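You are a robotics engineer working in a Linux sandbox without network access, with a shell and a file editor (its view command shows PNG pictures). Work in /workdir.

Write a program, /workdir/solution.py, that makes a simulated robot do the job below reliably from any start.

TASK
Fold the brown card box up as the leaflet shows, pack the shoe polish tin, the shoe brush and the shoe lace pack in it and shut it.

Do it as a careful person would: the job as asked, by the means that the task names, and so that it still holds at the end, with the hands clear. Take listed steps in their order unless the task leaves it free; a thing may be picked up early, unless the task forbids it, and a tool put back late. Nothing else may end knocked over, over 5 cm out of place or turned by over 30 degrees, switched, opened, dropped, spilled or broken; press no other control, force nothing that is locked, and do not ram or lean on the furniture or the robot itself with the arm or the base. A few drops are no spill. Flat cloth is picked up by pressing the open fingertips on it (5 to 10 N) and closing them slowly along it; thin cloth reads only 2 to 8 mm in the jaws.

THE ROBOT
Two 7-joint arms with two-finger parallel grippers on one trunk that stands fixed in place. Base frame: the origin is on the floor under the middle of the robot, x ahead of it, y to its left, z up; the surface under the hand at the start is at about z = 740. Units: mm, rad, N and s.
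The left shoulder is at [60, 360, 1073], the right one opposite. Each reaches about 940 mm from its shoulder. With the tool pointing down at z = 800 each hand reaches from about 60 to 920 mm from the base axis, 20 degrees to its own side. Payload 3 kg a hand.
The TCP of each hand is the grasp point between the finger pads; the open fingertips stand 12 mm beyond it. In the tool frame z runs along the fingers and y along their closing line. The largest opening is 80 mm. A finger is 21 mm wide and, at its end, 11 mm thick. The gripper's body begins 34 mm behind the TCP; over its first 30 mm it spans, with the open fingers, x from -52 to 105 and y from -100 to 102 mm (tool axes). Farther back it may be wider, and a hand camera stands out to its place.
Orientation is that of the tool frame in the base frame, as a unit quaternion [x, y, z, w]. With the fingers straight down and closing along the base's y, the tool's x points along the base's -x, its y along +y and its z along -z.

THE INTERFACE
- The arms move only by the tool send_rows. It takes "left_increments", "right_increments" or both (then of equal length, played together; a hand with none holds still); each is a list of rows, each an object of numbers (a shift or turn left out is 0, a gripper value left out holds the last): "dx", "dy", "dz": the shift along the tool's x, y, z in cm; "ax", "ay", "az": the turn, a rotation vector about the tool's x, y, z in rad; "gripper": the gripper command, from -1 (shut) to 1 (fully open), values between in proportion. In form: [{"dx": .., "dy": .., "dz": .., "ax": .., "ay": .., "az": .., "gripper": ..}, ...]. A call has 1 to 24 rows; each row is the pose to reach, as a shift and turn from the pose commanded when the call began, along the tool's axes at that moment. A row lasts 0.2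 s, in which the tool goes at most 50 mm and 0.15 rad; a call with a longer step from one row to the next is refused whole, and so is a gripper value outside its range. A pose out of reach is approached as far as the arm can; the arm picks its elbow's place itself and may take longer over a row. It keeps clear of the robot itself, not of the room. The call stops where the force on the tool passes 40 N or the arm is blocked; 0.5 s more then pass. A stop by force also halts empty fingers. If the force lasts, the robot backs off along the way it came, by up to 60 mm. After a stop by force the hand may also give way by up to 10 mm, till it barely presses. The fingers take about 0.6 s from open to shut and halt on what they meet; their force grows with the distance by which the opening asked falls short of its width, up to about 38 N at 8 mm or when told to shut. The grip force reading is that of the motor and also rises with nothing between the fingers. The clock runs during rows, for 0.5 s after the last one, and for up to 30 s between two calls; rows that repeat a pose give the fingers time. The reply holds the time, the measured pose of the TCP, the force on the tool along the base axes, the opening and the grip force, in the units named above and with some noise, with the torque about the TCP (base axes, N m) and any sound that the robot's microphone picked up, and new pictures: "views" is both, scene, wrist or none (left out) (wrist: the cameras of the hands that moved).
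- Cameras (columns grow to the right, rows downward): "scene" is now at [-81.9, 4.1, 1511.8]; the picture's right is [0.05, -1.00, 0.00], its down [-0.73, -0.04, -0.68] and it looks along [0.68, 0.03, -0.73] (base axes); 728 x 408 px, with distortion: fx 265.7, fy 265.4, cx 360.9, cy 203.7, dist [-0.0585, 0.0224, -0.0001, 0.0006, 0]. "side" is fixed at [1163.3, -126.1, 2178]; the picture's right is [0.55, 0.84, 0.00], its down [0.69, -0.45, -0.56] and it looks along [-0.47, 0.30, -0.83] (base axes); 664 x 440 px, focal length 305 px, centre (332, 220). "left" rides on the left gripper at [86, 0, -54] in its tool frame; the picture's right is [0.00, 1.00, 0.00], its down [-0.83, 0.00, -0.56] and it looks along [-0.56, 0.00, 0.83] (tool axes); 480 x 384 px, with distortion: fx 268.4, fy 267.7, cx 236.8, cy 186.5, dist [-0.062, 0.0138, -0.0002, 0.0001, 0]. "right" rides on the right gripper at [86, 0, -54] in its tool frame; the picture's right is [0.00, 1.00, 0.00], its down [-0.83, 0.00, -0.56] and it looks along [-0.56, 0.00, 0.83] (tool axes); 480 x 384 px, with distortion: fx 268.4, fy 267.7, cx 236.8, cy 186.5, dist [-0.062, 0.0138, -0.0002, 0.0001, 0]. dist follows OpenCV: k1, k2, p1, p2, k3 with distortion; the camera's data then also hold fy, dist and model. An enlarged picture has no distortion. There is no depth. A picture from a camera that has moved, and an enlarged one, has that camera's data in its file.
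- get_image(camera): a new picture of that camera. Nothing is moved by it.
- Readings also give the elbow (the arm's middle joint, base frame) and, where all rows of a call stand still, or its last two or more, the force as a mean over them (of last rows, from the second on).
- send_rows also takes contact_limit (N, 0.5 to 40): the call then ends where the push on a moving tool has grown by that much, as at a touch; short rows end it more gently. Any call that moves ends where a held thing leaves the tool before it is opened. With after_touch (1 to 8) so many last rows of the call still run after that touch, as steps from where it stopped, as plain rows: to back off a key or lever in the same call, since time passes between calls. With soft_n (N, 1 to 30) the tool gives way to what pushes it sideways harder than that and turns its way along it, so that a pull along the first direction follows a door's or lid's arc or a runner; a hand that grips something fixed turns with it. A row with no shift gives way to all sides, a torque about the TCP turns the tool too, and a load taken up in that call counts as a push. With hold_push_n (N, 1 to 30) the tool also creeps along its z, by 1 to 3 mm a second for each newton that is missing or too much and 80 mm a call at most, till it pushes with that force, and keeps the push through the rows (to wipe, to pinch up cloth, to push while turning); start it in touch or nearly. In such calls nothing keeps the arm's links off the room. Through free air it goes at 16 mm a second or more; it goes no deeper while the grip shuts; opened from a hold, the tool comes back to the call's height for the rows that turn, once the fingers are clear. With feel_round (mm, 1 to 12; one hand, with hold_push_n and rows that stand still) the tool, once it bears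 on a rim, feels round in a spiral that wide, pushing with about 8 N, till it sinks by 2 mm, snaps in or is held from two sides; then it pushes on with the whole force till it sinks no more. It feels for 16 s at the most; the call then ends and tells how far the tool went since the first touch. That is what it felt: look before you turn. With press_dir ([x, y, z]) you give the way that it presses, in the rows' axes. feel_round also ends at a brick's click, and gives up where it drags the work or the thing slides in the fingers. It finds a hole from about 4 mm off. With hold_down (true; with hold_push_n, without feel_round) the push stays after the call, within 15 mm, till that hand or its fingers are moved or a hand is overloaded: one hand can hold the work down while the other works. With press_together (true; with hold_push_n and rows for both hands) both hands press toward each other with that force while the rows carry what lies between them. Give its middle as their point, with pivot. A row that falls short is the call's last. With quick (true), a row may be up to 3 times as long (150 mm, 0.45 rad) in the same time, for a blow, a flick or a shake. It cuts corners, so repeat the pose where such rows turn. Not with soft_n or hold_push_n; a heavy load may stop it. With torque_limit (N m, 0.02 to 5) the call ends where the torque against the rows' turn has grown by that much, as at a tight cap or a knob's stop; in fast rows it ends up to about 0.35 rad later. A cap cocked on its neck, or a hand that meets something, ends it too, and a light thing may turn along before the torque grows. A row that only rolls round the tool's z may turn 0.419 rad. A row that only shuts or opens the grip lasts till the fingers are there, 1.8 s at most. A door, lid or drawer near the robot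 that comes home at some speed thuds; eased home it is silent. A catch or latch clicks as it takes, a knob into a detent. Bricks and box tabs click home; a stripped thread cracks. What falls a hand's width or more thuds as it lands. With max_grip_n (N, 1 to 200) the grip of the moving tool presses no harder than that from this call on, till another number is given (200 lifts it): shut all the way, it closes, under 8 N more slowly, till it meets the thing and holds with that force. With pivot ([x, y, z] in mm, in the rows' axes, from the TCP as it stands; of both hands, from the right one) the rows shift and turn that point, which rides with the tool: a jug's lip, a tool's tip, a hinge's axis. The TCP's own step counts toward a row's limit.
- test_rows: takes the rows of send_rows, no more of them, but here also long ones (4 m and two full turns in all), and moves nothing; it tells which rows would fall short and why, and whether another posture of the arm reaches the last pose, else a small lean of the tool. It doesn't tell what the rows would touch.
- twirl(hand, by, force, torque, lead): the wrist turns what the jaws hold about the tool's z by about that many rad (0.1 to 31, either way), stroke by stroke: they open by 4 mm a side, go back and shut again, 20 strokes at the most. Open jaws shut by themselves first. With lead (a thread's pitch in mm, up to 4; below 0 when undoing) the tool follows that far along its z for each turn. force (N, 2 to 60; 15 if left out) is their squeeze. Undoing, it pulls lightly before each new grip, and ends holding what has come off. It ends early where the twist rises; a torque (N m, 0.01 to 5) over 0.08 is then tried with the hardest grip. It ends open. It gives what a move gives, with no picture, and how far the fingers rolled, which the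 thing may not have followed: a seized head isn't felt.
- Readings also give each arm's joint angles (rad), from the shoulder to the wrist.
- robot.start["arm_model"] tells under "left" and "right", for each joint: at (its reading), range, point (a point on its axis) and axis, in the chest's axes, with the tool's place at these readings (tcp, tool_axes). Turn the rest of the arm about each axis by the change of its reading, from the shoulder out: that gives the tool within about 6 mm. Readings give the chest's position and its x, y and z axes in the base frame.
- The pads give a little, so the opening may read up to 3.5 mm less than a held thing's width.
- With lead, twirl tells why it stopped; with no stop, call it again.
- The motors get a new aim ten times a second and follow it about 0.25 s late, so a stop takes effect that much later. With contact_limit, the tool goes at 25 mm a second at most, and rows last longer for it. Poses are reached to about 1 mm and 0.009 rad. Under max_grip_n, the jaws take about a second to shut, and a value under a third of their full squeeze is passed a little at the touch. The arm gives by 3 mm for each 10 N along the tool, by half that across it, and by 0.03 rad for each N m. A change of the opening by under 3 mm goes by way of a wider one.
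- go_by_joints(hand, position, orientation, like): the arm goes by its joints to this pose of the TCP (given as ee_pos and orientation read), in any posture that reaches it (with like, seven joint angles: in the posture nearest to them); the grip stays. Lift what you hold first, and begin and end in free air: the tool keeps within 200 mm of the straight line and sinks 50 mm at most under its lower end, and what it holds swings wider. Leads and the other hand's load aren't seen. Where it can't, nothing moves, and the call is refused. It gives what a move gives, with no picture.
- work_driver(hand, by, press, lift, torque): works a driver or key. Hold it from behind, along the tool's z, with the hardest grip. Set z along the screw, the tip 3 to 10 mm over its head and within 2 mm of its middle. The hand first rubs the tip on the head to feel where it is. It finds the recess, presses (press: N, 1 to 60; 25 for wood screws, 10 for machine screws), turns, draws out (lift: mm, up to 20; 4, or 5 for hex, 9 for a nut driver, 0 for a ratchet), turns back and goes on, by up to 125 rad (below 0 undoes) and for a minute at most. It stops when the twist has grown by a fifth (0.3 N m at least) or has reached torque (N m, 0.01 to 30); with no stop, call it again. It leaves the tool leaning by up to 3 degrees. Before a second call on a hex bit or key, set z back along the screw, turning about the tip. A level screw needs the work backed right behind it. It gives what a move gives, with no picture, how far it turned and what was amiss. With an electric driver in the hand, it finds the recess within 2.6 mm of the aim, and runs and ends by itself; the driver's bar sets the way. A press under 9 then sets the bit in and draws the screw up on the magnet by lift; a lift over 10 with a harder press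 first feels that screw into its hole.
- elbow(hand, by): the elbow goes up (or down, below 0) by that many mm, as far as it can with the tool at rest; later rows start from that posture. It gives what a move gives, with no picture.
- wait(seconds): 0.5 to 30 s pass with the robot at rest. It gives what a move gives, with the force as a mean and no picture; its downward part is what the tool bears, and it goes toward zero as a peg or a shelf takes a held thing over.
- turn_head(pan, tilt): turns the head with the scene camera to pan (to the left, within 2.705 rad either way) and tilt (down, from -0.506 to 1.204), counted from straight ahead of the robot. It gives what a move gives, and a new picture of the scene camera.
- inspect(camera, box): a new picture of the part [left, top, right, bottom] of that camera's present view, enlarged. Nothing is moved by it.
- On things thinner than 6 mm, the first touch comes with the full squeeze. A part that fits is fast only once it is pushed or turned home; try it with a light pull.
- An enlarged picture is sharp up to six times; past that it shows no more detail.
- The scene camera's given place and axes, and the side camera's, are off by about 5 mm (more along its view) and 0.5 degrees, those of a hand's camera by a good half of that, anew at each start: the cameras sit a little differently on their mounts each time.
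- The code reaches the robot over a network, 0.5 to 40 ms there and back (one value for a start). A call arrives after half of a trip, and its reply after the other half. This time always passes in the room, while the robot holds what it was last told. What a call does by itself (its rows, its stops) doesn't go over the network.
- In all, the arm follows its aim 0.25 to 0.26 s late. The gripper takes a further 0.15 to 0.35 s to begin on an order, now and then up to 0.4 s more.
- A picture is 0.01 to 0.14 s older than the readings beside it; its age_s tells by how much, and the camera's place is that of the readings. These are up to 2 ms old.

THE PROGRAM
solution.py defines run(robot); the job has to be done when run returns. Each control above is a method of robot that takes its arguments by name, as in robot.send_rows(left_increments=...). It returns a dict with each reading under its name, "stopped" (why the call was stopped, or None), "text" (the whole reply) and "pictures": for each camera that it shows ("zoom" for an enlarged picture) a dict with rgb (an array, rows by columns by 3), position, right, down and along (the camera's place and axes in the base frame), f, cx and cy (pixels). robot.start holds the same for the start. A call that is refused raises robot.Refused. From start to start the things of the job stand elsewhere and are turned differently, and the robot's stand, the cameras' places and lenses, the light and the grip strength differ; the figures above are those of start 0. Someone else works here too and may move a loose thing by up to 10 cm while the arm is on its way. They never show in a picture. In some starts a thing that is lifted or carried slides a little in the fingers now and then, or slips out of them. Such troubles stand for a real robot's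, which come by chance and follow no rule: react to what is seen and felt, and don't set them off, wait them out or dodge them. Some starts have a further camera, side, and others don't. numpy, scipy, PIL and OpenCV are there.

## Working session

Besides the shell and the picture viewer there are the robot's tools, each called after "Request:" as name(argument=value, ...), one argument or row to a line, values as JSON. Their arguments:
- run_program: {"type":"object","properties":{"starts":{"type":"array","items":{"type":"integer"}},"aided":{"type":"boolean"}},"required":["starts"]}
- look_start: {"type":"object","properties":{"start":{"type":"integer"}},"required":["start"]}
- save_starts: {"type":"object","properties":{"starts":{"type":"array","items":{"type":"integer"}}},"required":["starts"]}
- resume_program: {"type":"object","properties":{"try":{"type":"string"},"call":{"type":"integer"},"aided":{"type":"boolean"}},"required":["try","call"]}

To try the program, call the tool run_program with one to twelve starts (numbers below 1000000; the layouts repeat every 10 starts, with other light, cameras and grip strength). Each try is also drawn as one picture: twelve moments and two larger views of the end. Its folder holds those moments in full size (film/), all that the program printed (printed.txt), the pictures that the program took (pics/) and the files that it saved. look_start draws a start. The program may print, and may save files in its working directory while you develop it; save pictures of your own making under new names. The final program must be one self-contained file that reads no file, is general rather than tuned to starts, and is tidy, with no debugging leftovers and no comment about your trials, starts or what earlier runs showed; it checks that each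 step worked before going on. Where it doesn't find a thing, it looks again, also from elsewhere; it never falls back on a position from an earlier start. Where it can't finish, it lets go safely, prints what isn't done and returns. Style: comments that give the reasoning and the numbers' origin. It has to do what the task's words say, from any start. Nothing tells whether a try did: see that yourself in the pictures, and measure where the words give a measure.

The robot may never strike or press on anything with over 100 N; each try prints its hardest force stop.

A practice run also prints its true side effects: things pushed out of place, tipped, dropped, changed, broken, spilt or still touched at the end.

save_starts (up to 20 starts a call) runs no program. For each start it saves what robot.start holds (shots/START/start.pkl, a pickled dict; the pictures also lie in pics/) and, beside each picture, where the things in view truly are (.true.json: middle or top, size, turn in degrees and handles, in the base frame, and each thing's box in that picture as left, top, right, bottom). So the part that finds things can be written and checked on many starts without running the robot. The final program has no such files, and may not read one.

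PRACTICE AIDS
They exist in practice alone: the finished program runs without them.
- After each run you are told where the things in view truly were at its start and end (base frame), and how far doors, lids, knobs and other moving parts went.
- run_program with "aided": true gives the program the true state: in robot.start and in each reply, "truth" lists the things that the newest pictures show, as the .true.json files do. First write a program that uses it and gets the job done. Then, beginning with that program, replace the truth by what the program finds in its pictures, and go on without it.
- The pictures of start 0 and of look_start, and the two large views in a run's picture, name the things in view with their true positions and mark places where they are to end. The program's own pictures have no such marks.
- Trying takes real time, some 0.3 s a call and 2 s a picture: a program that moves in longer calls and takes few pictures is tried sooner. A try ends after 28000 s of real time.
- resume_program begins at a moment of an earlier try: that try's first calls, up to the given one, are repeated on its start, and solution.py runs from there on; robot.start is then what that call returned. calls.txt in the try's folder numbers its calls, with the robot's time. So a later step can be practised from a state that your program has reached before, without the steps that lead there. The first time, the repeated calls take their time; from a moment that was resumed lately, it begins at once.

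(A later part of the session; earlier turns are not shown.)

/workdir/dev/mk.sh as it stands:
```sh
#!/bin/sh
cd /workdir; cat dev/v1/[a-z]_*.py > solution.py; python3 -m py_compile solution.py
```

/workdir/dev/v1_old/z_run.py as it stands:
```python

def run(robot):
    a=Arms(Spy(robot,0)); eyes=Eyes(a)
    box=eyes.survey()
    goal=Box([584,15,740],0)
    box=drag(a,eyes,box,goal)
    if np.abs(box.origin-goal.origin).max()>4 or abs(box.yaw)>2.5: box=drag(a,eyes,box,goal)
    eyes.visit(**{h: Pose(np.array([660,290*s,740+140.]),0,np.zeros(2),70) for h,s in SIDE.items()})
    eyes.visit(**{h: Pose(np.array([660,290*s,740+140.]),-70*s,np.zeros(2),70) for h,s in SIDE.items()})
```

```bash
cd /workdir; cat dev/v1/m_steps.py
```

```text
PITCH = 36.0


def under_edge(box, crease, length, angle):
    """finger under the front edge of whatever turns about the crease at u"""
    edge = np.array([crease, 0.0]) + length * np.array([-cosd(angle), sind(angle)])
    slope = max(90 - PITCH, angle)
    u, h = edge + 16 * np.array([cosd(slope), -sind(slope)]) - 10.5 * np.array([cosd(PITCH), sind(PITCH)])
    return box.pose(u, -66, h, 0, (PITCH, 0), 0)


def push_front(box, theta, r=38):
    """finger pose that holds the front wall at theta, touching it r from the crease"""
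    d = np.array([-cosd(theta), sind(theta)]); n = np.array([sind(theta), cosd(theta)])
    e = np.array([cosd(PITCH), sind(PITCH)])
    touch = np.array([-48.5, 1.0]) + r * d - 1.0 * n
    u, h = touch - 10.5 * e * np.clip(sind(theta + PITCH) * 4, -1, 1)
    return box.pose(u, -66, h, 0, (PITCH, 0), 0)


def below_edge(box):
    return box.pose(-116, -66, -24, 0, (PITCH, 0), 0)


def before_edge(box):
    return box.pose(-116, -120, 60, 0, (15, 0), 0)


def base_hold(box, h):
    return box.pose(14, 44, h, -180, (-14, 0), 44)


def crease_back(a, box):
    hold = lambda h: box.pose(68, 36, h, -180, (-20, 0), 56)
    lift = lambda angle: under_edge(box, 48.5, 149, angle)
    a.move(left=hold(70), right=before_edge(box))
    a.move(left=hold(20), right=below_edge(box))
    press(a, 'left', hold(4.5), 7)
    a.move(step=15, right=[lift(t) for t in (-2, 10, 25, 40, 56)])
    a.wait(2.5)
    a.move(step=20, right=[lift(t) for t in (42, 30, 20)] + [lift(20)._replace(tip=lift(20).tip + box.frame @ [-35, 0, -5])])
    a.move(step=20, left=[hold(45), base_hold(box, 45)])
    press(a, 'left', base_hold(box, 4), 7.5)


def raise_front(a, box):
    a.move(right=[before_edge(box), below_edge(box)])
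    if a.force('left')[2] < 7:
        press(a, 'left', base_hold(box, 4), 7.5)
    a.move(step=8, right=[under_edge(box, -48.5, 52, t) for t in (0, 20, 40, 55)] + [push_front(box, t) for t in (75, 90, 105, 122)])
    for t in (134, 137, 140, 143, 146):
        a.move(step=5, right=[push_front(box, t)] * 3)
        if np.linalg.norm(a.force('right')) > 3:
            break
    a.wait(3)
    a.move(step=12, right=[push_front(box, t, 40) for t in (120, 100, 65)])
    a.move(right=box.pose(-90, -150, 100, -30, (10, 10), 0))


def flap_hold(box, hand, h):
    s = SIDE[hand]
    return box.pose(0, 172 * s, h, -90 * s, (0, -10 * s), 64)


def push_back(box, theta, s=-1):
    d = np.array([cosd(theta), sind(theta)]); n = np.array([-sind(theta), cosd(theta)])
    lean = np.interp(theta, (20, 40), (48, 60))
    v = np.interp(theta, (20, 40), (-99, -92))
    ramp = 10.5 * sind(lean) + (117 + v + 10.5 * cosd(lean)) * cosd(lean) / sind(lean)
    reach = 11.5 * sind(theta) + max(ramp * cosd(theta), -9 * cosd(theta)) + 1
    u, h = np.array([48.5, 1.0]) + np.interp(theta, (20, 80, 140), (116, 98, 86)) * d - reach * n
    return box.pose(u, -v * s, max(h, 11.5), 90 * s, (0, -lean * s), 0)


def press(a, hand, touch, depth=6.5):
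    """lands slowly at the pose where the fingertips just touch, then presses depth deeper"""
    at = lambda dz: touch._replace(tip=touch.tip + [0, 0, dz])
    a.move(step=12, **{hand: at(4)})
    for attempt in range(3):
        a.attempt(step=2, **{hand: at(-depth)})
        if a.force(hand)[2] > depth and not a.reply['stopped']:
            return
    raise Stopped('the %s hand gets no hold on the card' % hand)


def lift_back(a, box):
    hold = lambda h: box.pose(-14, 20, h, 0, (0, 0), 50)
    under = push_back(box, 17)
    beside = aside(box, under, -42)
    a.move(right=[station(box, 'right'), box.pose(60, -175, 90, -90, (0, 45), 0), beside._replace(tip=beside.tip + [0, 0, 22])])
    a.move(step=6, right=beside)
    a.move(step=15, right=under)
    a.move(left=[a.raised('left', 85), hold(85), hold(25)])
    press(a, 'left', hold(2))
    a.move(step=12, right=[push_back(box, t) for t in (25, 35, 50, 65, 78)])
    a.wait(1.5)
    a.move(step=20, right=[push_back(box, t) for t in (60, 45, 33)])
    a.move(left=[hold(75), flap_hold(box, 'left', 75)])
    a.move(right=aside(box, a.aim['right'], -45))


def lead_back(box, theta, gap=80, s=-1):
    """open hand astride the right wing, the rear pad holding the lid at theta"""
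    d = np.array([cosd(theta), sind(theta)]); n = np.array([-sind(theta), cosd(theta)])
    lean = np.interp(theta, (35, 60), (60, 72))
    v = np.interp(theta, (35, 60), (-97, -90))
    ramp = 10.5 * sind(lean) + (117 + v + 10.5 * cosd(lean)) * cosd(lean) / sind(lean)
    u, h = np.array([48.5, 1.0]) + np.interp(theta, (20, 80, 140), (116, 104, 98)) * d - n
    return box.pose(u - gap / 2, -v * s, h - np.interp(theta, (75, 105), (ramp, -10)), 90 * s, (0, -lean * s), gap)


def aside(box, pose, dv):
    return pose._replace(tip=pose.tip + box.frame @ [0, dv, 0])


def raise_back(a, box):
    if box.angles['back'] < 32:
        lift_back(a, box)
    else:
        a.move(left=[station(box, 'left', -90, 10, 64), flap_hold(box, 'left', 60)], right=station(box, 'right', 90, 60, 80))
    first = max(32, box.angles['back'] - 8)
    a.move(right=aside(box, lead_back(box, first), -45))
    a.grip('right', 80)
    press(a, 'left', flap_hold(box, 'left', 3.8), 8)
    expect(bW=(38, 45, 60, 75, 90, 105, 120, 132, 140, 140))
    a.move(step=15, right=[lead_back(box, t) for t in (first, 45, 60, 75, 90, 105, 120, 132, 143, 148) if t >= first])
    a.wait(7)
    expect(bW=(130, 115, 100, 90, 81))
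    a.move(step=20, right=[lead_back(box, t) for t in (130, 115, 100, 90, 75)])
    a.move(right=aside(box, a.aim['right'], -70))
    a.move(step=15, left=a.raised('left', 50))


def hook_ears(a, box, hand, ears):
    s = SIDE[hand]
    def at(u, v, gap, h=12, lean=42):
        return box.pose(u, v * s, h, 90 * s, (0, -lean * s), gap)
    if 'back' in ears:
        a.move(**{hand: [at(28, 170, 80, 70), at(28, 145, 80, 32)]})
        a.move(step=8, **{hand: at(28, 120, 80)})
        expect(hand, sbE=[15])
        a.grip(hand, 30)
        expect(hand, sbE=[42, 70, 90])
        a.move(step=8, **{hand: [at(12, 108, 30), at(4, 96, 30, 16, 52)] + [at(4, 86, 30, 23, 60)] * 5})
        expect(hand, sbE=[47])
        a.move(step=25, **{hand: [at(0, 125, 30, 26, 56), at(0, 150, 30, 30)]})
    if 'front' in ears:
        a.move(step=25, **{hand: at(-76, 150, 0, 30)})
        expect(hand, sfE=[0, 25, 50, 72])
        a.move(step=8, **{hand: [at(-76, 120, 0), at(-48, 118, 0), at(-33, 108, 0)] + [at(-25, 96, 0, 14, 48)] * 4})
        expect(hand, sfE=[36])
        a.move(step=25, **{hand: at(-42, 128, 0, 18)})
    a.move(step=25, **{hand: at(-68, 165, 0, 55, 20)})


# For each ear: the height and lean of the finger, its way round the ear's crease (u, v), and its way out.
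SWEEP = {'back': (17, 17, [(27, 134), (26, 122), (18, 110), (14, 99), (13, 86), (16, 74), (22, 65), (31, 59)], [(14, 70), (9, 112)]),
         'front': (15, 0, [(-34, 148), (-36, 126), (-25, 112), (-14, 94), (-12, 76), (-16, 66), (-26, 56)], [(-12, 70), (-10, 112)])}


def sweep_ear(a, box, hand, ear):
    s = SIDE[hand]
    height, lean, way, back = SWEEP[ear]
    post = lambda u, v, h=height: box.pose(u, v * s, h, 0, (lean, 0), 0)
    a.move(step=25, **{hand: [post(0.7 * way[0][0], 158, 40), post(*way[0])]})
    expect(hand, **{'s' + ear[0] + 'E': [45, 62, 78, 92, 120, 138, 158] if ear == 'back' else [36, 52, 82, 105, 125, 155]})
    a.move(step=8, **{hand: [post(*point) for point in way[1:]]})
    a.wait(3)
    expect(hand, **{'s' + ear[0] + 'E': [120, 88]})
    a.move(step=15, **{hand: [post(*point) for point in back] + [post(6, 148, 28)]})


def fold_ears(a, box, hand):
    s, other = SIDE[hand], OTHER[hand]
    angle = {ear: box.angles.get('%s %s ear' % (hand, ear), 0) for ear in SWEEP}
    flat = [ear for ear in SWEEP if angle[ear] < 50]
    ready = station(box, hand, 90, 42, 80) if flat else station(box, hand)
    a.move(**{hand: [station(box, hand), ready], other: [station(box, other), station(box, other, -90, 10, 64), flap_hold(box, other, 60)]})
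    press(a, other, flap_hold(box, other, 3.8), 8)
    if flat:
        hook_ears(a, box, hand, flat)
    a.move(**{hand: box.pose(-68, 165 * s, 55, 0, (10, 0), 0)})
    for ear in SWEEP:
        if angle[ear] < 82:
            sweep_ear(a, box, hand, ear)
    a.move(**{hand: box.pose(-10, 170 * s, 70, 0, (0, 0), 0), other: flap_hold(box, other, 60)})


def front_pinch(box, hand, angle, r, gap, lean=28):
    """fingers astride the front wall standing at angle, tips r from its crease"""
    s = SIDE[hand]
    upright = box.pose(-48.5, 52 * s, 1 + r, -90 * s, (0, -lean * s), gap)
    spin = turn(box.frame[:, 1] * np.radians(angle - 90))
    pivot = box.point(-48.5, 0, 1)
    return pose_from(hand, pivot + spin @ (upright.tip - pivot), spin @ axes(upright), gap)


def pitched(box, hand, pose, u, h, degrees):
    spin = turn(box.frame[:, 1] * np.radians(degrees))
    pivot = box.point(u, 0, h)
    return pose_from(hand, pivot + spin @ (pose.tip - pivot), spin @ axes(pose), pose.gap)


def wing_pinch(box, hand, angle, out, gap, lean=66):
    s = SIDE[hand]
    return pitched(box, hand, box.pose(48.5, (82 + out) * s, 110, 90 * s, (0, -lean * s), gap), 48.5, 1, 90 - angle)


def roll_in(a, box, hand, u=-7):
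    s = SIDE[hand]
    def fork(w, h, tilt, gap):
        """fingers along v, the inner pad's tip corner at w inside the side crease"""
        w, h = np.array([w, h]) - gap / 2 * np.array([cosd(tilt), sind(tilt)])
        return box.pose(u, (81 - w) * s, h, 0, (0, -tilt * s), gap)
    a.move(**{hand: [box.pose(-10, 215 * s, 60, 45 * s, (0, -35 * s), 34), fork(-115, 62, 27, 34)]})
    expect(hand, soW=[45, 60, 83])
    a.move(step=14, **{hand: [fork(-72, 60, 27, 34), fork(-42, 76, 27, 34), fork(-12, 84, 25, 34)]})
    expect(hand, soW=[90], sWt=[20, 46], siW=[10, 15])
    a.move(step=8, **{hand: [fork(10, 80, 25, 34), fork(23, 68, 25, 34)]})
    expect(hand, sWt=[65], siW=[23])
    a.move(step=6, **{hand: [fork(28, 56, 25, 34)]})
    expect(hand, sWt=[75], siW=[35, 65])
    a.move(step=6, **{hand: [fork(30, 43, 15, 34), fork(31, 26, 0, 34)]})
    a.move(step=3, **{hand: [fork(28, 26, 0, 34)]})
    a.grip(hand, 22)
    expect(hand, sWt=[80], siW=[75, 85])
    a.move(step=5, **{hand: [fork(19, 24, 0, 22), fork(18, 13, 0, 22)]})
    a.move(step=3, **{hand: [fork(13.5, 13, 0, 22)]})
    a.grip(hand, 0, max_grip_n=5)
    outward = box.frame @ [0, s, 0]
    pressed = fork(13.5, -3, 0, 4)
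    a.move(step=1.5, **{hand: [pressed._replace(tip=pressed.tip + 5 * outward, gap=0)] * 3})
    for attempt in range(30):
        if a.reply.get('heard'):
            break
        force = a.force(hand)
        shift = np.r_[np.clip(force[:2] / 5, -2, 2), -np.clip((28 - force[2]) / 2.2, -2, 3)]
        a.move(step=1, **{hand: [a.aim[hand]._replace(tip=a.aim[hand].tip + shift)] * 10})
    clicked = bool(a.reply.get('heard'))
    a.grip(hand, 40, max_grip_n=200)
    a.move(**{hand: [box.pose(u, 79 * s, 75, 0, (0, 0), 40), box.pose(-75, 180 * s, 90, 0, (0, 0), 40)]})
    return clicked


def raise_side(a, box, hand, first):
    s, other = SIDE[hand], OTHER[hand]
    def scoop(alpha, r, lean):
        """side posture, the upper tip corner on the flap's outside r from the side crease"""
        w, h = np.array([-r * cosd(alpha) - sind(alpha), 1 + r * sind(alpha) - cosd(alpha)]) - 10.5 * np.array([cosd(lean), sind(lean)])
        return box.pose(-22, (81 - w) * s, h, 90 * s, (0, -lean * s), 0)
    def low(v, h):
        return box.pose(-22, v * s, h, 90 * s, (0, -36 * s), 0)
    front = 80 if first else 86
    if first:
        behind = lead_back(box, 64, 80, s)
        a.move(**{other: [station(box, other), station(box, other, -90, 28, 36), front_pinch(box, other, 76, 90, 36)],
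                  hand: [station(box, hand), station(box, hand, 90, 40, 80), aside(box, behind, 70 * s)]})
        a.move(step=15, **{other: front_pinch(box, other, 76, 35, 36), hand: behind})
        a.grip(other, 0)
        expect(bW=[80, 91, 91, 91, 80], fW=[80])
        a.move(step=10, **{other: front_pinch(box, other, 80, 35, 0), hand: [lead_back(box, t, 80, s) for t in (80, 97, 97, 97, 72)]})
        a.move(**{hand: [aside(box, a.aim[hand], 70 * s), low(210, 60)]})
    else:
        a.grip(hand, 30)
        a.move(**{hand: [front_pinch(box, hand, 86, 75, 30), box.pose(-68, 190 * s, 80, -90 * s, (0, -10 * s), 30), box.pose(-68, 210 * s, 70, 90 * s, (0, -36 * s), 0), low(210, 60)],
                  other: [station(box, other), box.pose(-75, -180 * s, 90, 90 * s, (0, 20 * s), 36), front_pinch(box, other, 86, 90, 36)]})
        a.move(step=15, **{other: front_pinch(box, other, 86, 35, 36)})
        a.grip(other, 0)
    a.move(step=15, **{hand: low(210, 13)})
    held = front_pinch(box, other, front, 35, 0)
    a.move(step=5, **{other: [box.rolled(other, held, -81 * s, t * s) for t in (4, 8)]})
    a.move(step=12, **{hand: low(172, 13)})
    a.move(step=8, **{other: [box.rolled(other, held, -81 * s, 4 * s), held], hand: [low(172, 18), scoop(15, 86, 42)]})
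    expect(hand, soW=[30, 45, 60, 75, 90], sfE=90, sbE=90)
    a.move(step=10, **{hand: [scoop(30, 80, 52), scoop(45, 72, 58), scoop(60, 60, 60), scoop(75, 42, 60), scoop(90, 32, 61)]})
    expect(fW=[86])
    a.move(step=5, **{other: front_pinch(box, other, 86, 35, 0)})
    a.wait(1)
    expect(hand, soW=[70, 48, 45])
    a.move(step=20, **{hand: [scoop(70, 44, 60), scoop(48, 70, 60), box.pose(-22, 190 * s, 45, 90 * s, (0, -55 * s), 0)]})


def leave_front(a, box, hand):
    s = SIDE[hand]
    a.grip(hand, 30)
    a.move(**{hand: [front_pinch(box, hand, 86, 75, 30), box.pose(-68, 190 * s, 80, -90 * s, (0, -10 * s), 30)]})


WIDTH = {'lace pack': 30, 'brush': 26, 'tin': 50}
# Each thing's place (u, v) in the box, the fingertips' height over its underside, and their height at the release.
BERTH = {'lace pack': (0, -31, 8, 11.5), 'brush': (2, 31, 9, 12.5), 'tin': (-3, 2, 10, 26)}


def find(a, box, name):
    def tours():
        yield a.views()
        yield a.visit(**{hand: [station(box, hand), lookout(box, hand)] for hand in SIDE})
        for u, v, yaw in ((0, 300, 0), (130, 260, -90)):
            yield a.visit(**{hand: [station(box, hand), box.pose(u, v * s, 200, yaw * s, (0, 0), 80)] for hand, s in SIDE.items()})
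    for views in tours():
        for view in views:
            place = spot(view, box, name)
            if place is not None:
                return place
    raise Failure('the %s is nowhere to be seen' % name)


def pick(a, box, hand, name, place):
    s, width = SIDE[hand], WIDTH[name]
    u, _, height, _ = BERTH[name]
    def over(h, gap):
        yaw = box.yaw if name == 'tin' else (place[2] + 90 + 60 * s) % 180 - 90 - 60 * s
        return Pose(np.r_[place[:2] + (-3 - u) * ray(yaw), TABLE + h], yaw, np.zeros(2), gap)
    a.move(**{hand: station(box, hand, gap=80)})
    for attempt in range(4):
        view, = a.visit(**{hand: over(70, 80)})
        place, before = spot(view, box, name), place
        if place is None:
            return False
        if np.linalg.norm(place[:2] - before[:2]) < 10:
            break
    a.move(step=15, **{hand: over(32, width + 20)})
    if a.attempt(step=5, contact_limit=5, **{hand: over(height, width + 20)}) and a.grip(hand, 0, max_grip_n=20) > width - 12:
        return True
    a.grip(hand, width + 20)
    a.move(**{hand: a.raised(hand, 60)})
    return False


def put_in(a, box, hand, name):
    s, width = SIDE[hand], WIDTH[name]
    _, v, _, release = BERTH[name]
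    gate = lambda h: box.pose(-8, 205 * s, h, 0, (0, 0), 0)
    at = lambda h, u=-3: box.pose(u, v, h, 0, (0, -3 * s if v * s < 25 else 0), 0)
    holding = lambda: a.gap(hand) > width - 12
    way = [a.aim[hand], a.raised(hand, 34), gate(43), gate(85)]
    a.attempt(step=25, **{hand: way[1:] + [at(85)]})
    for u in (-3, 3, -9):
        if holding():
            a.attempt(step=12, **{hand: [at(75, u), at(70, u)]})
            a.attempt(step=5, contact_limit=5, **{hand: at(release, u)})
        if not holding() or a.aim[hand].tip[2] < TABLE + 45:
            break
    else:
        a.attempt(step=25, **{hand: [at(85)] + way[:0:-1]})
        a.attempt(step=5, contact_limit=5, **{hand: way[0]})
    a.grip(hand, width + 8)
    a.move(step=20, max_grip_n=200, **{hand: a.raised(hand, TABLE + 100 - a.aim[hand].tip[2])})
    a.visit(**{hand: a.raised(hand, 0, 80)})


def make_room(a, box, hand):
    at = lambda h, gap: box.pose(-4, 2, h, 0, (0, -3 * SIDE[hand]), gap)
    a.move(**{hand: [at(100, 0), at(75, 0)]})
    a.move(step=15, **{hand: at(34, 0)})
    if a.attempt(step=5, contact_limit=5, **{hand: at(13, 0)}):
        a.move(**{hand: [at(13, g) for g in np.linspace(6, 36, 6)] + [at(13, 36)] * 3})
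        a.grip(hand, 20)
    a.move(**{hand: [at(75, 20), at(100, 80)]})


def pack(a, box):
    for name in BERTH:
        for attempt in range(6):
            place = find(a, box, name)
            if box.holds(place):
                break
            hand = 'left' if box.local(*place[:2])[1] > 0 else 'right'
            a.move(**{hand: station(box, hand), OTHER[hand]: [station(box, OTHER[hand]), aside(box, station(box, OTHER[hand]), -45 * SIDE[hand])]})
            if name == 'tin' and not attempt:
                make_room(a, box, hand)
            if pick(a, box, hand, name, place):
                put_in(a, box, hand, name)
        else:
            raise Failure('the %s is not in the box' % name)


HINGE = np.array([54.0, 53.2])
ACROSS = 0


def ray(angle):
    return np.array([cosd(angle), sind(angle)])


def on_lid(box, hand, theta, along, ahead, v, yaw, lean, gap):
    s = SIDE[hand]
    upright = box.pose(HINGE[0] - ahead, v * s, HINGE[1] + along, yaw * s, (0, -lean * s), gap)
    return pitched(box, hand, upright, *HINGE, 90 - theta)


def at_wing(box, hand, along, pad, out, gap):
    return on_lid(box, hand, 84, along, pad - gap / 2, 73 + out, 90, 76, gap)


def at_tuck(box, hand, pad, out, gap):
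    return on_lid(box, hand, 84, 95 + out, pad - gap / 2, ACROSS, -90, 0, gap)


def way_to_tuck(box, hand):
    s = SIDE[hand]
    return [box.pose(-45, 210 * s, 170, 0, (0, 0), 50), box.pose(0, 160 * s, 215, -90 * s, (0, 0), 50), at_tuck(box, hand, 25, 65, 50)]


def way_to_wing(box, hand):
    s = SIDE[hand]
    return [box.pose(-45, 230 * s, 120, 90 * s, (0, -30 * s), 80), at_wing(box, hand, 60, -22, 92, 80)]


def hold_tuck(a, box, hand):
    a.move(step=20, **{hand: at_tuck(box, hand, 25, 15, 50)})
    a.grip(hand, 0)


def fold_wing(a, box, hand, along, gap):
    at = lambda *place: at_wing(box, hand, *place)
    a.move(step=20, **{hand: at(60, -20, 29, 80)})
    expect(hand, sw=[24, 54, 82, 110, 136])
    a.move(step=8, **{hand: [at(60, 2, 28, 80), at(60, 16, 20, 80), at(60, 24, 6, 80), at(along, 24, -9, 80), at(along, 20, -19, 80)]})
    expect(hand, sw=[136, 152])
    a.move(step=5, **{hand: [at(along, 20, -19, 28)] + [at(along, gap - 1, -19, gap)] * 4})


def leave_wing(a, box, hand, along):
    expect(hand, sw=[100, 89])
    a.move(step=5, **{hand: [at_wing(box, hand, along, 50, -19, 80)] * 3})
    a.move(step=25, **{hand: [at_wing(box, hand, 60, 50, 20, 80), at_wing(box, hand, 60, 30, 92, 80)]})


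def fold_tuck(a, box, hand):
    at = lambda *place: at_tuck(box, hand, *place)
    corner = HINGE + 95 * ray(84)
    held = at(0, 15, 0)
    expect(tuck=[20, 40, 65, 65, 40])
    a.move(step=10, **{hand: [pitched(box, hand, held, *corner, -t) for t in (20, 40, 65, 65, 65, 65, 38)]})
    a.grip(hand, 20)
    expect(tuck=[33])
    a.move(**{hand: [pitched(box, hand, at(10, 55, 20), *corner, -35), at(14, 58, 60)]})
    expect(tuck=[40, 54, 82, 106])
    a.move(step=6, **{hand: [at(16, 36, 60), at(20, 22, 60), at(30, 8, 60), at(34, -6, 60)]})
    a.move(step=3, **{hand: at(34, -6, 41)})


def close_lid(a, box, hand):
    s = SIDE[hand]
    gap = 41
    def carry(theta, slant):
        pitch = theta - 90 - slant
        u, h = HINGE + 89.5 * ray(theta) + min(34, gap * cosd(slant) - 1) * ray(theta + 90) + gap / 2 * ray(pitch)
        return box.pose(u, ACROSS * s, h, -90 * s, (pitch, 0), gap)
    def on_top(theta, pitch):
        u, h = HINGE + 63 * ray(theta) + ray(theta - 90) - gap / 2 * ray(pitch)
        return box.pose(u, ACROSS * s, h, -90 * s, (pitch, 0), gap)
    for ts in (((95, 12), (105, 24)), ((115, 31), (135, 34)), ((146, 36), (157, 39))):
        expect(Lid=[t - 84 for t, _ in ts])
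        a.move(step=6, **{hand: [carry(*t) for t in ts]})
    expect(Lid=[79, 86], tuck=[92, 88])
    a.move(step=4, **{hand: [on_top(163, 17), on_top(170, 8)]})
    expect(Lid=[96], tuck=[88])
    a.move(step=3, **{hand: [on_top(180, -10)]})
    for k in range(4):
        a.move(step=1, **{hand: [a.raised(hand, -2)] * 6})
        if a.force(hand)[2] > 5: break
    a.wait(4)
    a.move(step=4, **{hand: a.raised(hand, 40)})
    a.move(**{hand: [a.raised(hand, 60), box.pose(-20, 215 * s, 150, -45 * s, (0, 0), 0)]})


def shut(a, box):
    a.move(right=[station(box, 'right')] + way_to_tuck(box, 'right'), left=[station(box, 'left')] + way_to_wing(box, 'left'))
    hold_tuck(a, box, 'right')
    fold_wing(a, box, 'left', 60, 8.5)
    leave_wing(a, box, 'left', 60)
    a.grip('right', 50)
    a.move(right=way_to_tuck(box, 'right')[::-1], left=[a.aim['left']] + way_to_wing(box, 'left')[::-1])
    box = look(a, box, {'left wing': 90}, ['back'])
    a.move(left=[station(box, 'left')] + way_to_tuck(box, 'left'), right=[station(box, 'right')] + way_to_wing(box, 'right'))
    hold_tuck(a, box, 'left')
    fold_wing(a, box, 'right', 40, 13)
    fold_tuck(a, box, 'left')
    leave_wing(a, box, 'right', 40)
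    close_lid(a, box, 'left')
    return look(a, box.bent({'right wing': 90, 'tuck': 88, 'back': 90}), {'lid': 90})


def fold_side(a, box, hand):
    raise_side(a, box, hand, hand == 'right')
    if not roll_in(a, box, hand):
        raise Failure('the tab of the %s wall did not click in' % hand)
    box = box.bent({'front': 86, 'back': 85, hand + ' front ear': 89, hand + ' back ear': 89, hand + ' top': 90, hand + ' inner': 90})
    if hand == 'left':
        leave_front(a, box, 'right')
    return look(a, box, {hand + ' outer': 90}, ['back'], [hand] if hand == 'right' else SIDE)


def fold_and_pack(a):
    box, goal = survey(a)
    box = drag(a, box, goal)
    box = achieve(a, box, crease_back, {'back': 23}, 16, hands=['right'])
    box = achieve(a, box, raise_front, {'front': 81}, 72, hands=['right'])
    box = achieve(a, box, raise_back, {'back': 81}, 72, ['front'])
    for hand in ('right', 'left'):
        ears = {hand + ' front ear': 88, hand + ' back ear': 88}
        box = achieve(a, box, lambda a, box: fold_ears(a, box, hand), ears, 78, ['front', 'back'])
    for hand in ('right', 'left'):
        box = fold_side(a, box, hand)
    pack(a, box)
    box = look(a, box, None, ['back'])
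    shut(a, box)
```

```bash
cd /workdir; cat dev/v1/y_dev.py dev/v1/z_run.py; cat dev/lg.py; cat dev/fake.py | head -120
```

```text
import pickle, time
np.set_printoptions(precision=1, suppress=True, linewidth=200)
SHORT={'left':'L','right':'R','front':'f','back':'b','wall':'W','outer':'o','inner':'i','ear':'E','top':'t','lid':'Lid','wing':'w','tuck':'tuck','flap':''}
def tdict(r):
    return {''.join(SHORT[w] for w in t['name'].split()[3:]):t for t in r.get('truth',[]) if 'now' in t}
def truth(r,only=None):
    out=['%s=%.0f'%(k,t['now']) for k,t in sorted(tdict(r).items()) if (k in only if only else abs(t['now'])>0.5)]
    for t in r.get('truth',[]):
        if t['name']=='brown card box': out.insert(0,'box%s y%.0f t%s'%([int(x) for x in t['centre']],t['yaw']+90,t['tilt']))
    return ' '.join(out)
def proj(c,P):
    d=np.asarray(P,float)-c['position']; z=d@c['along']
    return np.array([c['f']*(d@c['right'])/z+c['cx'],c['f']*(d@c['down'])/z+c['cy']])
import sys, builtins
DEV=open('dev.txt','w',buffering=1) if __name__!='solution' else sys.stdout
def note(*a): builtins.print(*a,file=DEV)
def caller():
    f=sys._getframe(2); out=[]
    while f:
        n=f.f_code.co_name
        if n not in('attempt','move','grip','wait','visit','g','<lambda>','tours','look_','run') and f.f_code.co_filename.endswith('solution.py'): out.append('%s:%d'%(n,f.f_lineno-f.f_code.co_firstlineno))
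        f=f.f_back
    return out
class Spy:
    """wraps the robot: counts calls, logs replies"""
    def __init__(s,r,n0=0): s._r=r; s.start=r.start; s.Refused=r.Refused; s.n=n0; s.cams={}; s.k=0; s.only=None; s.f=open('log.pkl','wb'); s.last={}
    def __getattr__(s,name):
        f=getattr(s._r,name)
        def g(**kw):
            r=f(**kw); s.n+=1; c=caller()
            pickle.dump((s.n,name,c,kw,{k:v for k,v in r.items() if k!='pictures'}),s.f); s.f.flush()
            if any(h in r.get('pictures',{}) for h in SIDE): pickle.dump(r,open('rep_%03d.pkl'%s.n,'wb'))
            if name in('send_rows','wait'):
                notes=[l[:200] for l in r['text'].split('\n') if l.strip() and (l.split(':')[0] not in r or 'heard' in l or 'reach' in l or 'ound' in l) and 'joints allow' not in l and 'icture' not in l]
                if notes or r['stopped']: note('   NOTE',s.n,c[:2],r['stopped'],notes)
            return r
        return g
CAM9={}
def snap(a,tag,P=(595,10,790),cam='scene',w=125):
    s=a.robot
    if cam not in s.cams: s.cams[cam]=(s.start.get('pictures',{}).get(cam) or s.get_image(camera=cam)['pictures'][cam])
    c=s.cams[cam]
    if cam=='side': w=w*0.8
    u=proj(c,P); h=w*c['rgb'].shape[0]/c['rgb'].shape[1]
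    r=s.inspect(camera=cam,box=[int(u[0]-w/2),int(u[1]-h/2),int(u[0]+w/2),int(u[1]+h/2)])
    s.k+=1
    cv2.imwrite('s%02d_%s.png'%(s.k,tag),r['pictures']['zoom']['rgb'][:,:,::-1])
    note('[%d] %s'%(s.n,tag),truth(r,s.only))
    return r
def wsnap(a,tag,hand):
    s=a.robot; r=s.get_image(camera=hand); s.k+=1
    cv2.imwrite('s%02d_%s.png'%(s.k,tag),r['pictures'][hand]['rgb'][:,:,::-1])
    note('[%d] %s'%(s.n,tag),truth(r,s.only))
    return r
def show(a,h,tag='',box=None):
    p=a.measured(h).tip
    if box is not None: p=box.frame.T@(p-box.origin)
    note('[%d] %s'%(a.robot.n,tag),h[0].upper(),p,'F',a.force(h),'gap',a.gap(h))
def true_box(r):
    T=tdict(r); b=[t for t in r['truth'] if t['name']=='brown card box'][0]
    yaw=b['yaw']+90
    if 'LoW' in T and 'RoW' in T:
        d=np.array(T['LoW']['pivot'])-T['RoW']['pivot']; yaw=0.5*yaw+0.5*np.degrees(np.arctan2(-d[0],d[1]))
    return Box([b['centre'][0],b['centre'][1],740.0],yaw,{k:t['now'] for k,t in T.items()})
def tlook(a,tag='look'):
    for cam in ('scene','side'):
        r=snap(a,tag,cam=cam)
        if any(t['name']=='brown card box' for t in r['truth']): return true_box(r)
def expect(*a,**k): pass
def peek(a,box,u,v,h,tag='peek',w=24,cam='scene'):
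    return snap(a,tag,P=box.point(u,v,h),w=w,cam=cam)
def things(a):
    out={}
    for cam in ('scene','side'):
        for t in a.robot.get_image(camera=cam)['truth']:
            if t['name'].startswith('shoe'): out[t['name'].split()[1]]=(t['centre'][:2],t['yaw'])
        if len(out)==3: break
    return out
def where(a,box):
    r=snap(a,'where')
    b=[t for t in r['truth'] if t['name']=='brown card box']
    if b: box=true_box(r)
    note('   ',' '.join('%s %s y%.0f'%(t['name'].split()[1],box.frame.T@(np.array(t['centre'])-box.origin),t['yaw']-box.yaw) for t in r['truth'] if t['name'].startswith('shoe')))

def versus(a,box,tag='',share=0):
    """prints the vision result beside the truth"""
    r=a.reply; name=lambda k:''.join(SHORT[w] for w in k.split())+('W' if k in('front','back') or k.endswith(('outer','inner')) else '')
    T=tdict(r); out='[%d] t%.0f %s box %s y%.1f q%.2f'%(a.robot.n,r['time_s'],tag,box.origin[:2],box.yaw,share)
    if any(t['name']=='brown card box' for t in r.get('truth',[])):
        b=true_box(r); out+=' err %s %.1f'%(box.origin[:2]-b.origin[:2],box.yaw-b.yaw)
    alias={'Ltop':'LWt','Lt':'LWt','Rt':'RWt','Lw':'LLidw','Rw':'RLidw'}
    for k in list(PANELS)[1:]:
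        n=alias.get(name(k),name(k)); t=T.get(n,{}).get('now'); e=box.angles.get(k,0)
        if k!='base' and (abs(e)>3 or abs(t or 0)>3): out+=' %s=%.0f(%s)'%(n,e,'?' if t is None else '%.0f'%t)
    note(out)

def watch(a):
    """wraps the vision calls so that they are logged beside the truth"""
    G=globals(); locate0,spot0=locate,spot
    def locate_(views,box,*k,**kw):
        t=time.process_time(); out=locate0(views,box,*k,**kw); versus(a,out[0],'%s %.1fs'%(caller()[:2],time.process_time()-t),out[1])
        pickle.dump(dict(mounts=a.mounts,box=(box.origin,box.yaw,box.angles),args=k),open('loc_%03d.pkl'%a.robot.n,'wb')); return out
    def spot_(view,box,name):
        p=spot0(view,box,name); T=[t for t in a.reply.get('truth',[]) if t['name'].startswith('shoe') and t['name'].endswith(name)]
        if 'survey' not in str(caller()): note('[%d] spot'%a.robot.n,name,view.hand[0],p,None if p is None else box.local(*p[:2]),'true',T and (T[0]['centre'],T[0]['yaw']))
        return p
    G.update(locate=locate_,spot=spot_)

def resume(robot, shut_hands=()):
    """finds the try and call that this run resumes, and restores mounts and the last located box"""
    import glob,os
    t=robot.start['time_s']; best=None
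    for f in sorted(glob.glob('/workdir/runs/*/log.pkl')):
        if int(f.split('/')[3][:3])<46: continue
        fh=open(f,'rb')
        while 1:
            try: n,name,c,kw,r=pickle.load(fh)
            except Exception: break
            if 'time_s' in r and 'left_ee_pos' in r:
                d=abs(r['time_s']-t)*0.05+sum(np.abs(np.array(r[h+'_ee_pos'])-robot.start[h+'_ee_pos']).sum() for h in SIDE)
                if best is None or d<best[0]-0.3: best=(d,os.path.dirname(f),n)
    d,run,n=best
    locs=[f for f in sorted(glob.glob(run+'/loc_*.pkl')) if int(f[-7:-4])<=n]
    L=pickle.load(open(locs[-1],'rb')); a=Arms(Spy(robot,n)); a.mounts=L['mounts']
    r=pickle.load(open(locs[-1].replace('loc_','rep_'),'rb')); a.reply=r
    box,_=locate(a.views(),Box(*L['box']).bent({'lid':0}),*([[h for h in L['args'][0] if h!='lid']] if L['args'] else []))
    pickle.dump(L,open('loc_%03d.pkl'%n,'wb')); pickle.dump(r,open('rep_%03d.pkl'%n,'wb'))
    a.reply=robot.start
    note('resumed',run,n,'%.1f'%d); watch(a)
    if not shut_hands: a.wait(1.5)
    a.aim={h:a.measured(h,0 if h in shut_hands else a.gap(h)) for h in SIDE}
    return a,box,n

def run(robot):
    a=Arms(Spy(robot,0)); watch(a)
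    try:
        fold_and_pack(a)
    except Failure as e:
        print('FAIL',a.robot.n,e)
        import traceback; traceback.print_exc(file=DEV)
"""usage: lg.py RUN FROM TO [keys,...] : one line per call"""
import pickle,sys,glob,numpy as np
from scipy.spatial.transform import Rotation as Rot
np.set_printoptions(precision=0,suppress=True,linewidth=200)
SHORT={'left':'L','right':'R','front':'f','back':'b','wall':'W','outer':'o','inner':'i','ear':'E','top':'t','lid':'Lid','wing':'w','tuck':'tuck','flap':''}
def load(run):
    f=open(glob.glob('/workdir/runs/%s*/log.pkl'%run)[0],'rb'); L=[]
    while 1:
        try: L.append(pickle.load(f))
        except EOFError: return L
def angles(r): return {''.join(SHORT[w] for w in t['name'].split()[3:]):t['now'] for t in r.get('truth',[]) if 'now' in t}
def boxof(r):
    for t in r.get('truth',[]):
        if t['name']=='brown card box': return np.array([*t['centre'][:2],740]),t['yaw']+90,t['tilt']
if __name__=='__main__':
    L=load(sys.argv[1]); lo,hi=int(sys.argv[2]),int(sys.argv[3]); keys=sys.argv[4].split(',') if len(sys.argv)>4 else []
    b=(np.array([584,0,740]),0,0)
    for n,name,c,kw,r in L:
        nb=boxof(r); b=nb or b
        if not lo<=n<=hi: continue
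        R=Rot.from_euler('z',b[1],degrees=True); s='%d %s'%(n,c[0])
        for h in('left','right'):
            if h+'_increments' in kw or 'both' in keys:
                tip=np.array(r[h+'_ee_pos'])+12*Rot.from_quat(r[h+'_orientation']).as_matrix()[:,2]; F=np.array(r[h+'_contact_force'])
                s+=' %s%s'%(h[0].upper(),','.join('%.0f'%x for x in R.inv().apply(tip-b[0])))+(' F'+','.join('%.0f'%x for x in F) if np.abs(F).max()>1.5 else '')+' g%.0f'%r[h+'_finger_gap']
        A=angles(r); s+=' |'+(' box%.0f,%.0f y%.0f%s'%(*b[0][:2],b[1],' t%.0f'%b[2] if b[2]>1 else '') if nb else '')+''.join(' %s=%.0f'%(k,A[k]) for k in keys if k in A)
        if 'things' in keys: s+=''.join(' %s%s/%.0f'%(t['name'][5:8],R.inv().apply(np.array(t['centre'])-b[0]),t['yaw']-b[1]) for t in r.get('truth',[]) if t['name'].startswith('shoe'))
        print(s+(' STOP' if r['stopped'] else '')+(' '+str(r['heard']) if r.get('heard') else ''))
"""Kinematic stand-in for the robot, for smoke tests: integrates rows, paints the model box. usage: python3 dev/fake.py [shot]"""
import sys,os,pickle,copy,json,numpy as np,cv2
from scipy.spatial.transform import Rotation as Rot
sys.path.insert(0,'/workdir'); import solution as S
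class Refused(Exception): pass
class Fake:
    Refused=Refused
    def __init__(s,shot):
        s.start=pickle.load(open(f'/workdir/shots/{shot}/start.pkl','rb')); s.r={k:copy.deepcopy(v) for k,v in s.start.items() if k!='pictures'}
        J=json.load(open(f'/workdir/shots/{shot}/pics/000_scene.true.json')); J=J if isinstance(J,list) else J.get('things',J)
        b=[t for t in J if t['name']=='brown card box'][0]; s.box=S.Box([*b['centre'][:2],740],b['yaw']+90); s.calls=0; s.pics=0
        s.things={n:[*t['centre'][:2],t['yaw']] for t in J for n in S.WIDTH if t['name'].startswith('shoe') and t['name'].endswith(n)}
        s.start['pictures']={h:s.picture(h) for h in S.SIDE}
    def picture(s,h):
        F=Rot.from_quat(s.r[h+'_orientation']).as_matrix(); p=dict(s.start['pictures'][h]); s.pics+=1
        p.update(position=np.array(s.r[h+'_ee_pos'])+F@[86,0,-54],right=F@[0,1,0],down=F@[-.829,0,-.559],along=F@[-.559,0,.829])
        v=S.View(p,h,np.zeros(6),{}); im=np.full(p['rgb'].shape,(150,140,125),np.uint8)
        def paint(P,c):
            P=np.array(P,float); P=np.concatenate([np.linspace(a,b,12) for a,b in zip(P,np.roll(P,-1,0))]); L=v.local(P); L[:,2]=np.maximum(L[:,2],.3*np.linalg.norm(L,axis=1))
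            cv2.fillPoly(im,[np.int32(v.lens(L)*16)],c,cv2.LINE_AA,4)
        paint([(510,-480,740),(960,-480,740),(960,480,740),(510,480,740)],(115,125,140))
        def things():
          for n,(x,y,yaw) in s.things.items():
            t=S.SHAPES[n][0] if n!='tin' else S.Shape(50,50,25,0,19); a=np.arange(0,360,15.)+7.5
            o=np.c_[(t.length/2-t.corner)*np.sign(S.cosd(a))+t.corner*S.cosd(a),(t.width/2-t.corner)*np.sign(S.sind(a))+t.corner*S.sind(a),0*a]@S.turn([0,0,np.radians(yaw)]).T
            for z in np.linspace(t.low,t.high,8): paint(o+[x,y,740+z],{'tin':(25,25,25),'brush':(160,110,60),'lace pack':(200,50,50)}[n])
            if n=='tin': paint(o*21.5/25+[x,y,759],(200,160,60)); paint(o*19.5/25+[x,y,759],(25,25,25))
        L=[(np.c_[o,np.zeros(len(o))]@sp.T+sh,sp) for (_,_,_,o),sp,sh in zip(S.PANELS.values(),*S.placed(s.box))]
        for P,sp in sorted(L,key=lambda x:-np.linalg.norm(x[0].mean(0)-v.position)): paint(P,tuple(int(c*(.75+.25*sp[:,2]@[.3,.5,.8])) for c in (180,160,137)))
        things(); p['rgb']=im; return p
    def reply(s,cams=(),dt=0):
        s.calls+=1; s.r['time_s']+=dt
        return {**copy.deepcopy(s.r),'stopped':None,'text':'','pictures':{h:s.picture(h) for h in cams},'truth':[]}
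    def send_rows(s,views=None,**k):
        hands=[h for h in S.SIDE if h+'_increments' in k]
        assert len({len(k[h+'_increments']) for h in hands})==1
        for h in hands:
            rows=k[h+'_increments']; assert 1<=len(rows)<=24; json.dumps(rows,allow_nan=False)
            F=Rot.from_quat(s.r[h+'_orientation']); P=np.array(s.r[h+'_ee_pos']); d0=np.zeros(3); r0=Rot.identity()
            for w in rows:
                d=10*np.array([w['dx'],w['dy'],w['dz']]); r=Rot.from_rotvec([w['ax'],w['ay'],w['az']])
                assert np.linalg.norm(d-d0)<=50 and (r0.inv()*r).magnitude()<=.15,(np.linalg.norm(d-d0),(r0.inv()*r).magnitude()); d0,r0=d,r
                if 'gripper' in w: s.r[h+'_finger_gap']=40*(w['gripper']+1)
            s.r[h+'_ee_pos']=P+F.apply(d); s.r[h+'_orientation']=(F*r).as_quat()
            tip=s.r[h+'_ee_pos'][2]+12*(F*r).as_matrix()[2,2]-740; s.r[h+'_contact_force']=[0,0,2.2*max(0,3-tip)]
        return s.reply(hands if views in('wrist','both') else (),.5+.2*len(rows))
    def wait(s,seconds): return s.reply(dt=seconds)
    def get_image(s,camera): return s.reply([camera])
if __name__=='__main__':
    os.makedirs('/tmp/fake',exist_ok=True); os.chdir('/tmp/fake')
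    f=Fake(int(sys.argv[1]) if len(sys.argv)>1 else 0)
    if os.path.exists('/workdir/dev/fake_hooks.py'): exec(open('/workdir/dev/fake_hooks.py').read())
    S.run(f); print('calls',f.calls,'pictures',f.pics,'time',f.r['time_s'])
```

```bash
cd /workdir; cmp solution.py dev/sol_051.py; sh dev/mk.sh; cmp solution.py dev/sol_051.py; ls runs/051_start9 | head -30; cat runs/051_start9/dev.txt | cut -c1-260
```

```text
calls.txt
dev.txt
film
film.png
loc_003.pkl
loc_009.pkl
loc_020.pkl
loc_030.pkl
loc_052.pkl
loc_075.pkl
loc_098.pkl
loc_128.pkl
loc_157.pkl
loc_205.pkl
loc_217.pkl
loc_242.pkl
log.pkl
pics
printed.txt
rep_001.pkl
rep_002.pkl
rep_003.pkl
rep_009.pkl
rep_020.pkl
rep_030.pkl
rep_052.pkl
rep_075.pkl
rep_098.pkl
rep_128.pkl
rep_157.pkl
[3] t14 ['drag:7', 'fold_and_pack:2'] 0.2s box [613.5  -1.1] y-0.0 q0.99 err [0.5 0.9] -0.0
[9] t24 ['drag:7', 'fold_and_pack:2'] 0.1s box [581.   31.5] y-0.3 q0.99 err [-0.   0.5] -0.1
[20] t50 ['look:6', 'achieve:7'] 0.3s box [583.1  30.4] y-0.3 q0.96 err [1.1 0.4] -0.3 bW=23(23)
[30] t72 ['look:6', 'achieve:7'] 0.5s box [586.8  28.9] y1.5 q0.97 err [0.8 0.9] -0.4 fW=80(81) bW=23(23)
[52] t129 ['look:6', 'achieve:7'] 1.8s box [586.2  28.8] y1.4 q0.98 err [1.2 0.8] -0.6 fW=80(?) bW=82(?)
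[75] t185 ['look:6', 'achieve:7'] 4.0s box [586.9  28.7] y1.7 q0.97 err [0.9 0.7] -0.2 fW=71(?) bW=69(?) RfE=86(88) RbE=83(83)
[98] t243 ['look:6', 'achieve:7'] 3.6s box [587.9  28.4] y1.5 q0.95 err [0.9 0.4] -0.3 fW=71(?) bW=68(?) LfE=90(88) LbE=84(83) RfE=86(88) RbE=83(83)
   NOTE 125 ['roll_in:29', 'fold_side:2'] None ['heard: click']
[128] t310 ['look:6', 'fold_side:7'] 0.9s box [589.5  29.4] y1.4 q0.85 err [1.5 1.4] -0.6 fW=86(86) bW=84(83) LfE=90(88) LbE=84(83) RfE=89(89) RbE=89(?) RoW=89(?) RWt=90(?) RiW=90(92)
   NOTE 152 ['roll_in:23', 'fold_side:2'] None ['heard: click']
[157] t367 ['look:6', 'fold_side:7'] 1.7s box [590.3  28.2] y1.2 q0.90 err [0.3 0.2] 0.2 fW=86(?) bW=84(?) LfE=89(89) LbE=89(?) LoW=90(89) LWt=90(89) LiW=90(90) RfE=89(89) RbE=89(?) RoW=89(89) RWt=90(87) RiW=90(93)
[157] spot lace pack r [ 728.9 -263.3  100. ] [ 132.3 -294.4] true ([728.0, -262.0, 749.0], -78.0)
[160] spot lace pack r [ 726.9 -258.6  102. ] [ 130.4 -289.7] true ([728.0, -262.0, 749.0], -78.0)
[170] spot lace pack r [591.2  -2.1   1. ] [  0.2 -30.3] true ([588.0, -3.0, 751.0], -179.0)
[170] spot brush r None None true ([615.0, -334.0, 751.0], -88.0)
[171] spot brush r None None true ([615.0, -334.0, 751.0], -88.0)
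[171] spot brush l None None true ([615.0, -334.0, 751.0], -88.0)
[172] spot brush r [ 615.9 -332.9   92. ] [  17.9 -361.6] true ([615.0, -334.0, 751.0], -88.0)
[175] spot brush r [ 615.1 -330.9   92. ] [  17.2 -359.6] true ([615.0, -334.0, 751.0], -88.0)
[185] spot brush r [594.2  61.4   2. ] [ 4.7 33.1] true ([590.0, 60.0, 753.0], -178.0)
[185] spot tin r None None true ([624.0, 334.0, 749.0], -86.0)
[186] spot tin r None None true ([624.0, 334.0, 749.0], -86.0)
[186] spot tin l [625. 336.   0.] [ 41.3 307. ] true ([624.0, 334.0, 749.0], -86.0)
[195] spot tin l [625. 335.   0.] [ 41.3 306. ] true ([624.0, 334.0, 749.0], -86.0)
[204] spot tin l [588.  37.   0.] [-2.1  8.8] true ([586.0, 36.0, 751.0], -86.0)
[205] t468 ['look:6', 'fold_and_pack:12'] 1.4s box [590.3  39.7] y1.1 q0.91 err [1.3 0.7] 0.1 fW=86(?) bW=84(?) LfE=89(89) LbE=89(?) LoW=90(89) LWt=90(89) LiW=90(90) RfE=89(89) RbE=89(?) RoW=89(89) RWt=90(87) RiW=90(93)
[217] t500 ['look:6', 'shut:7'] 2.0s box [588.7  40. ] y1.1 q0.90 err [0.7 1. ] -0.1 fW=86(?) bW=84(?) LfE=89(89) LbE=89(?) LoW=90(89) LWt=90(89) LiW=90(90) LLidw=86(89) RfE=89(89) RbE=89(?) RoW=89(89) RWt=90(87) RiW=90(93)
[242] t562 ['look:6', 'shut:14'] 1.3s box [594.   43.9] y1.0 q0.89 err [1.  0.9] -0.0 fW=86(?) bW=90(?) Lid=95(?) tuck=88(?) LfE=89(89) LbE=89(89) LoW=90(90) LWt=90(89) LiW=90(90) LLidw=86(89) RfE=89(89) RbE=89(?) RoW=89(90) RWt=90(86) RiW=90(93) RLidw=90(89)
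```

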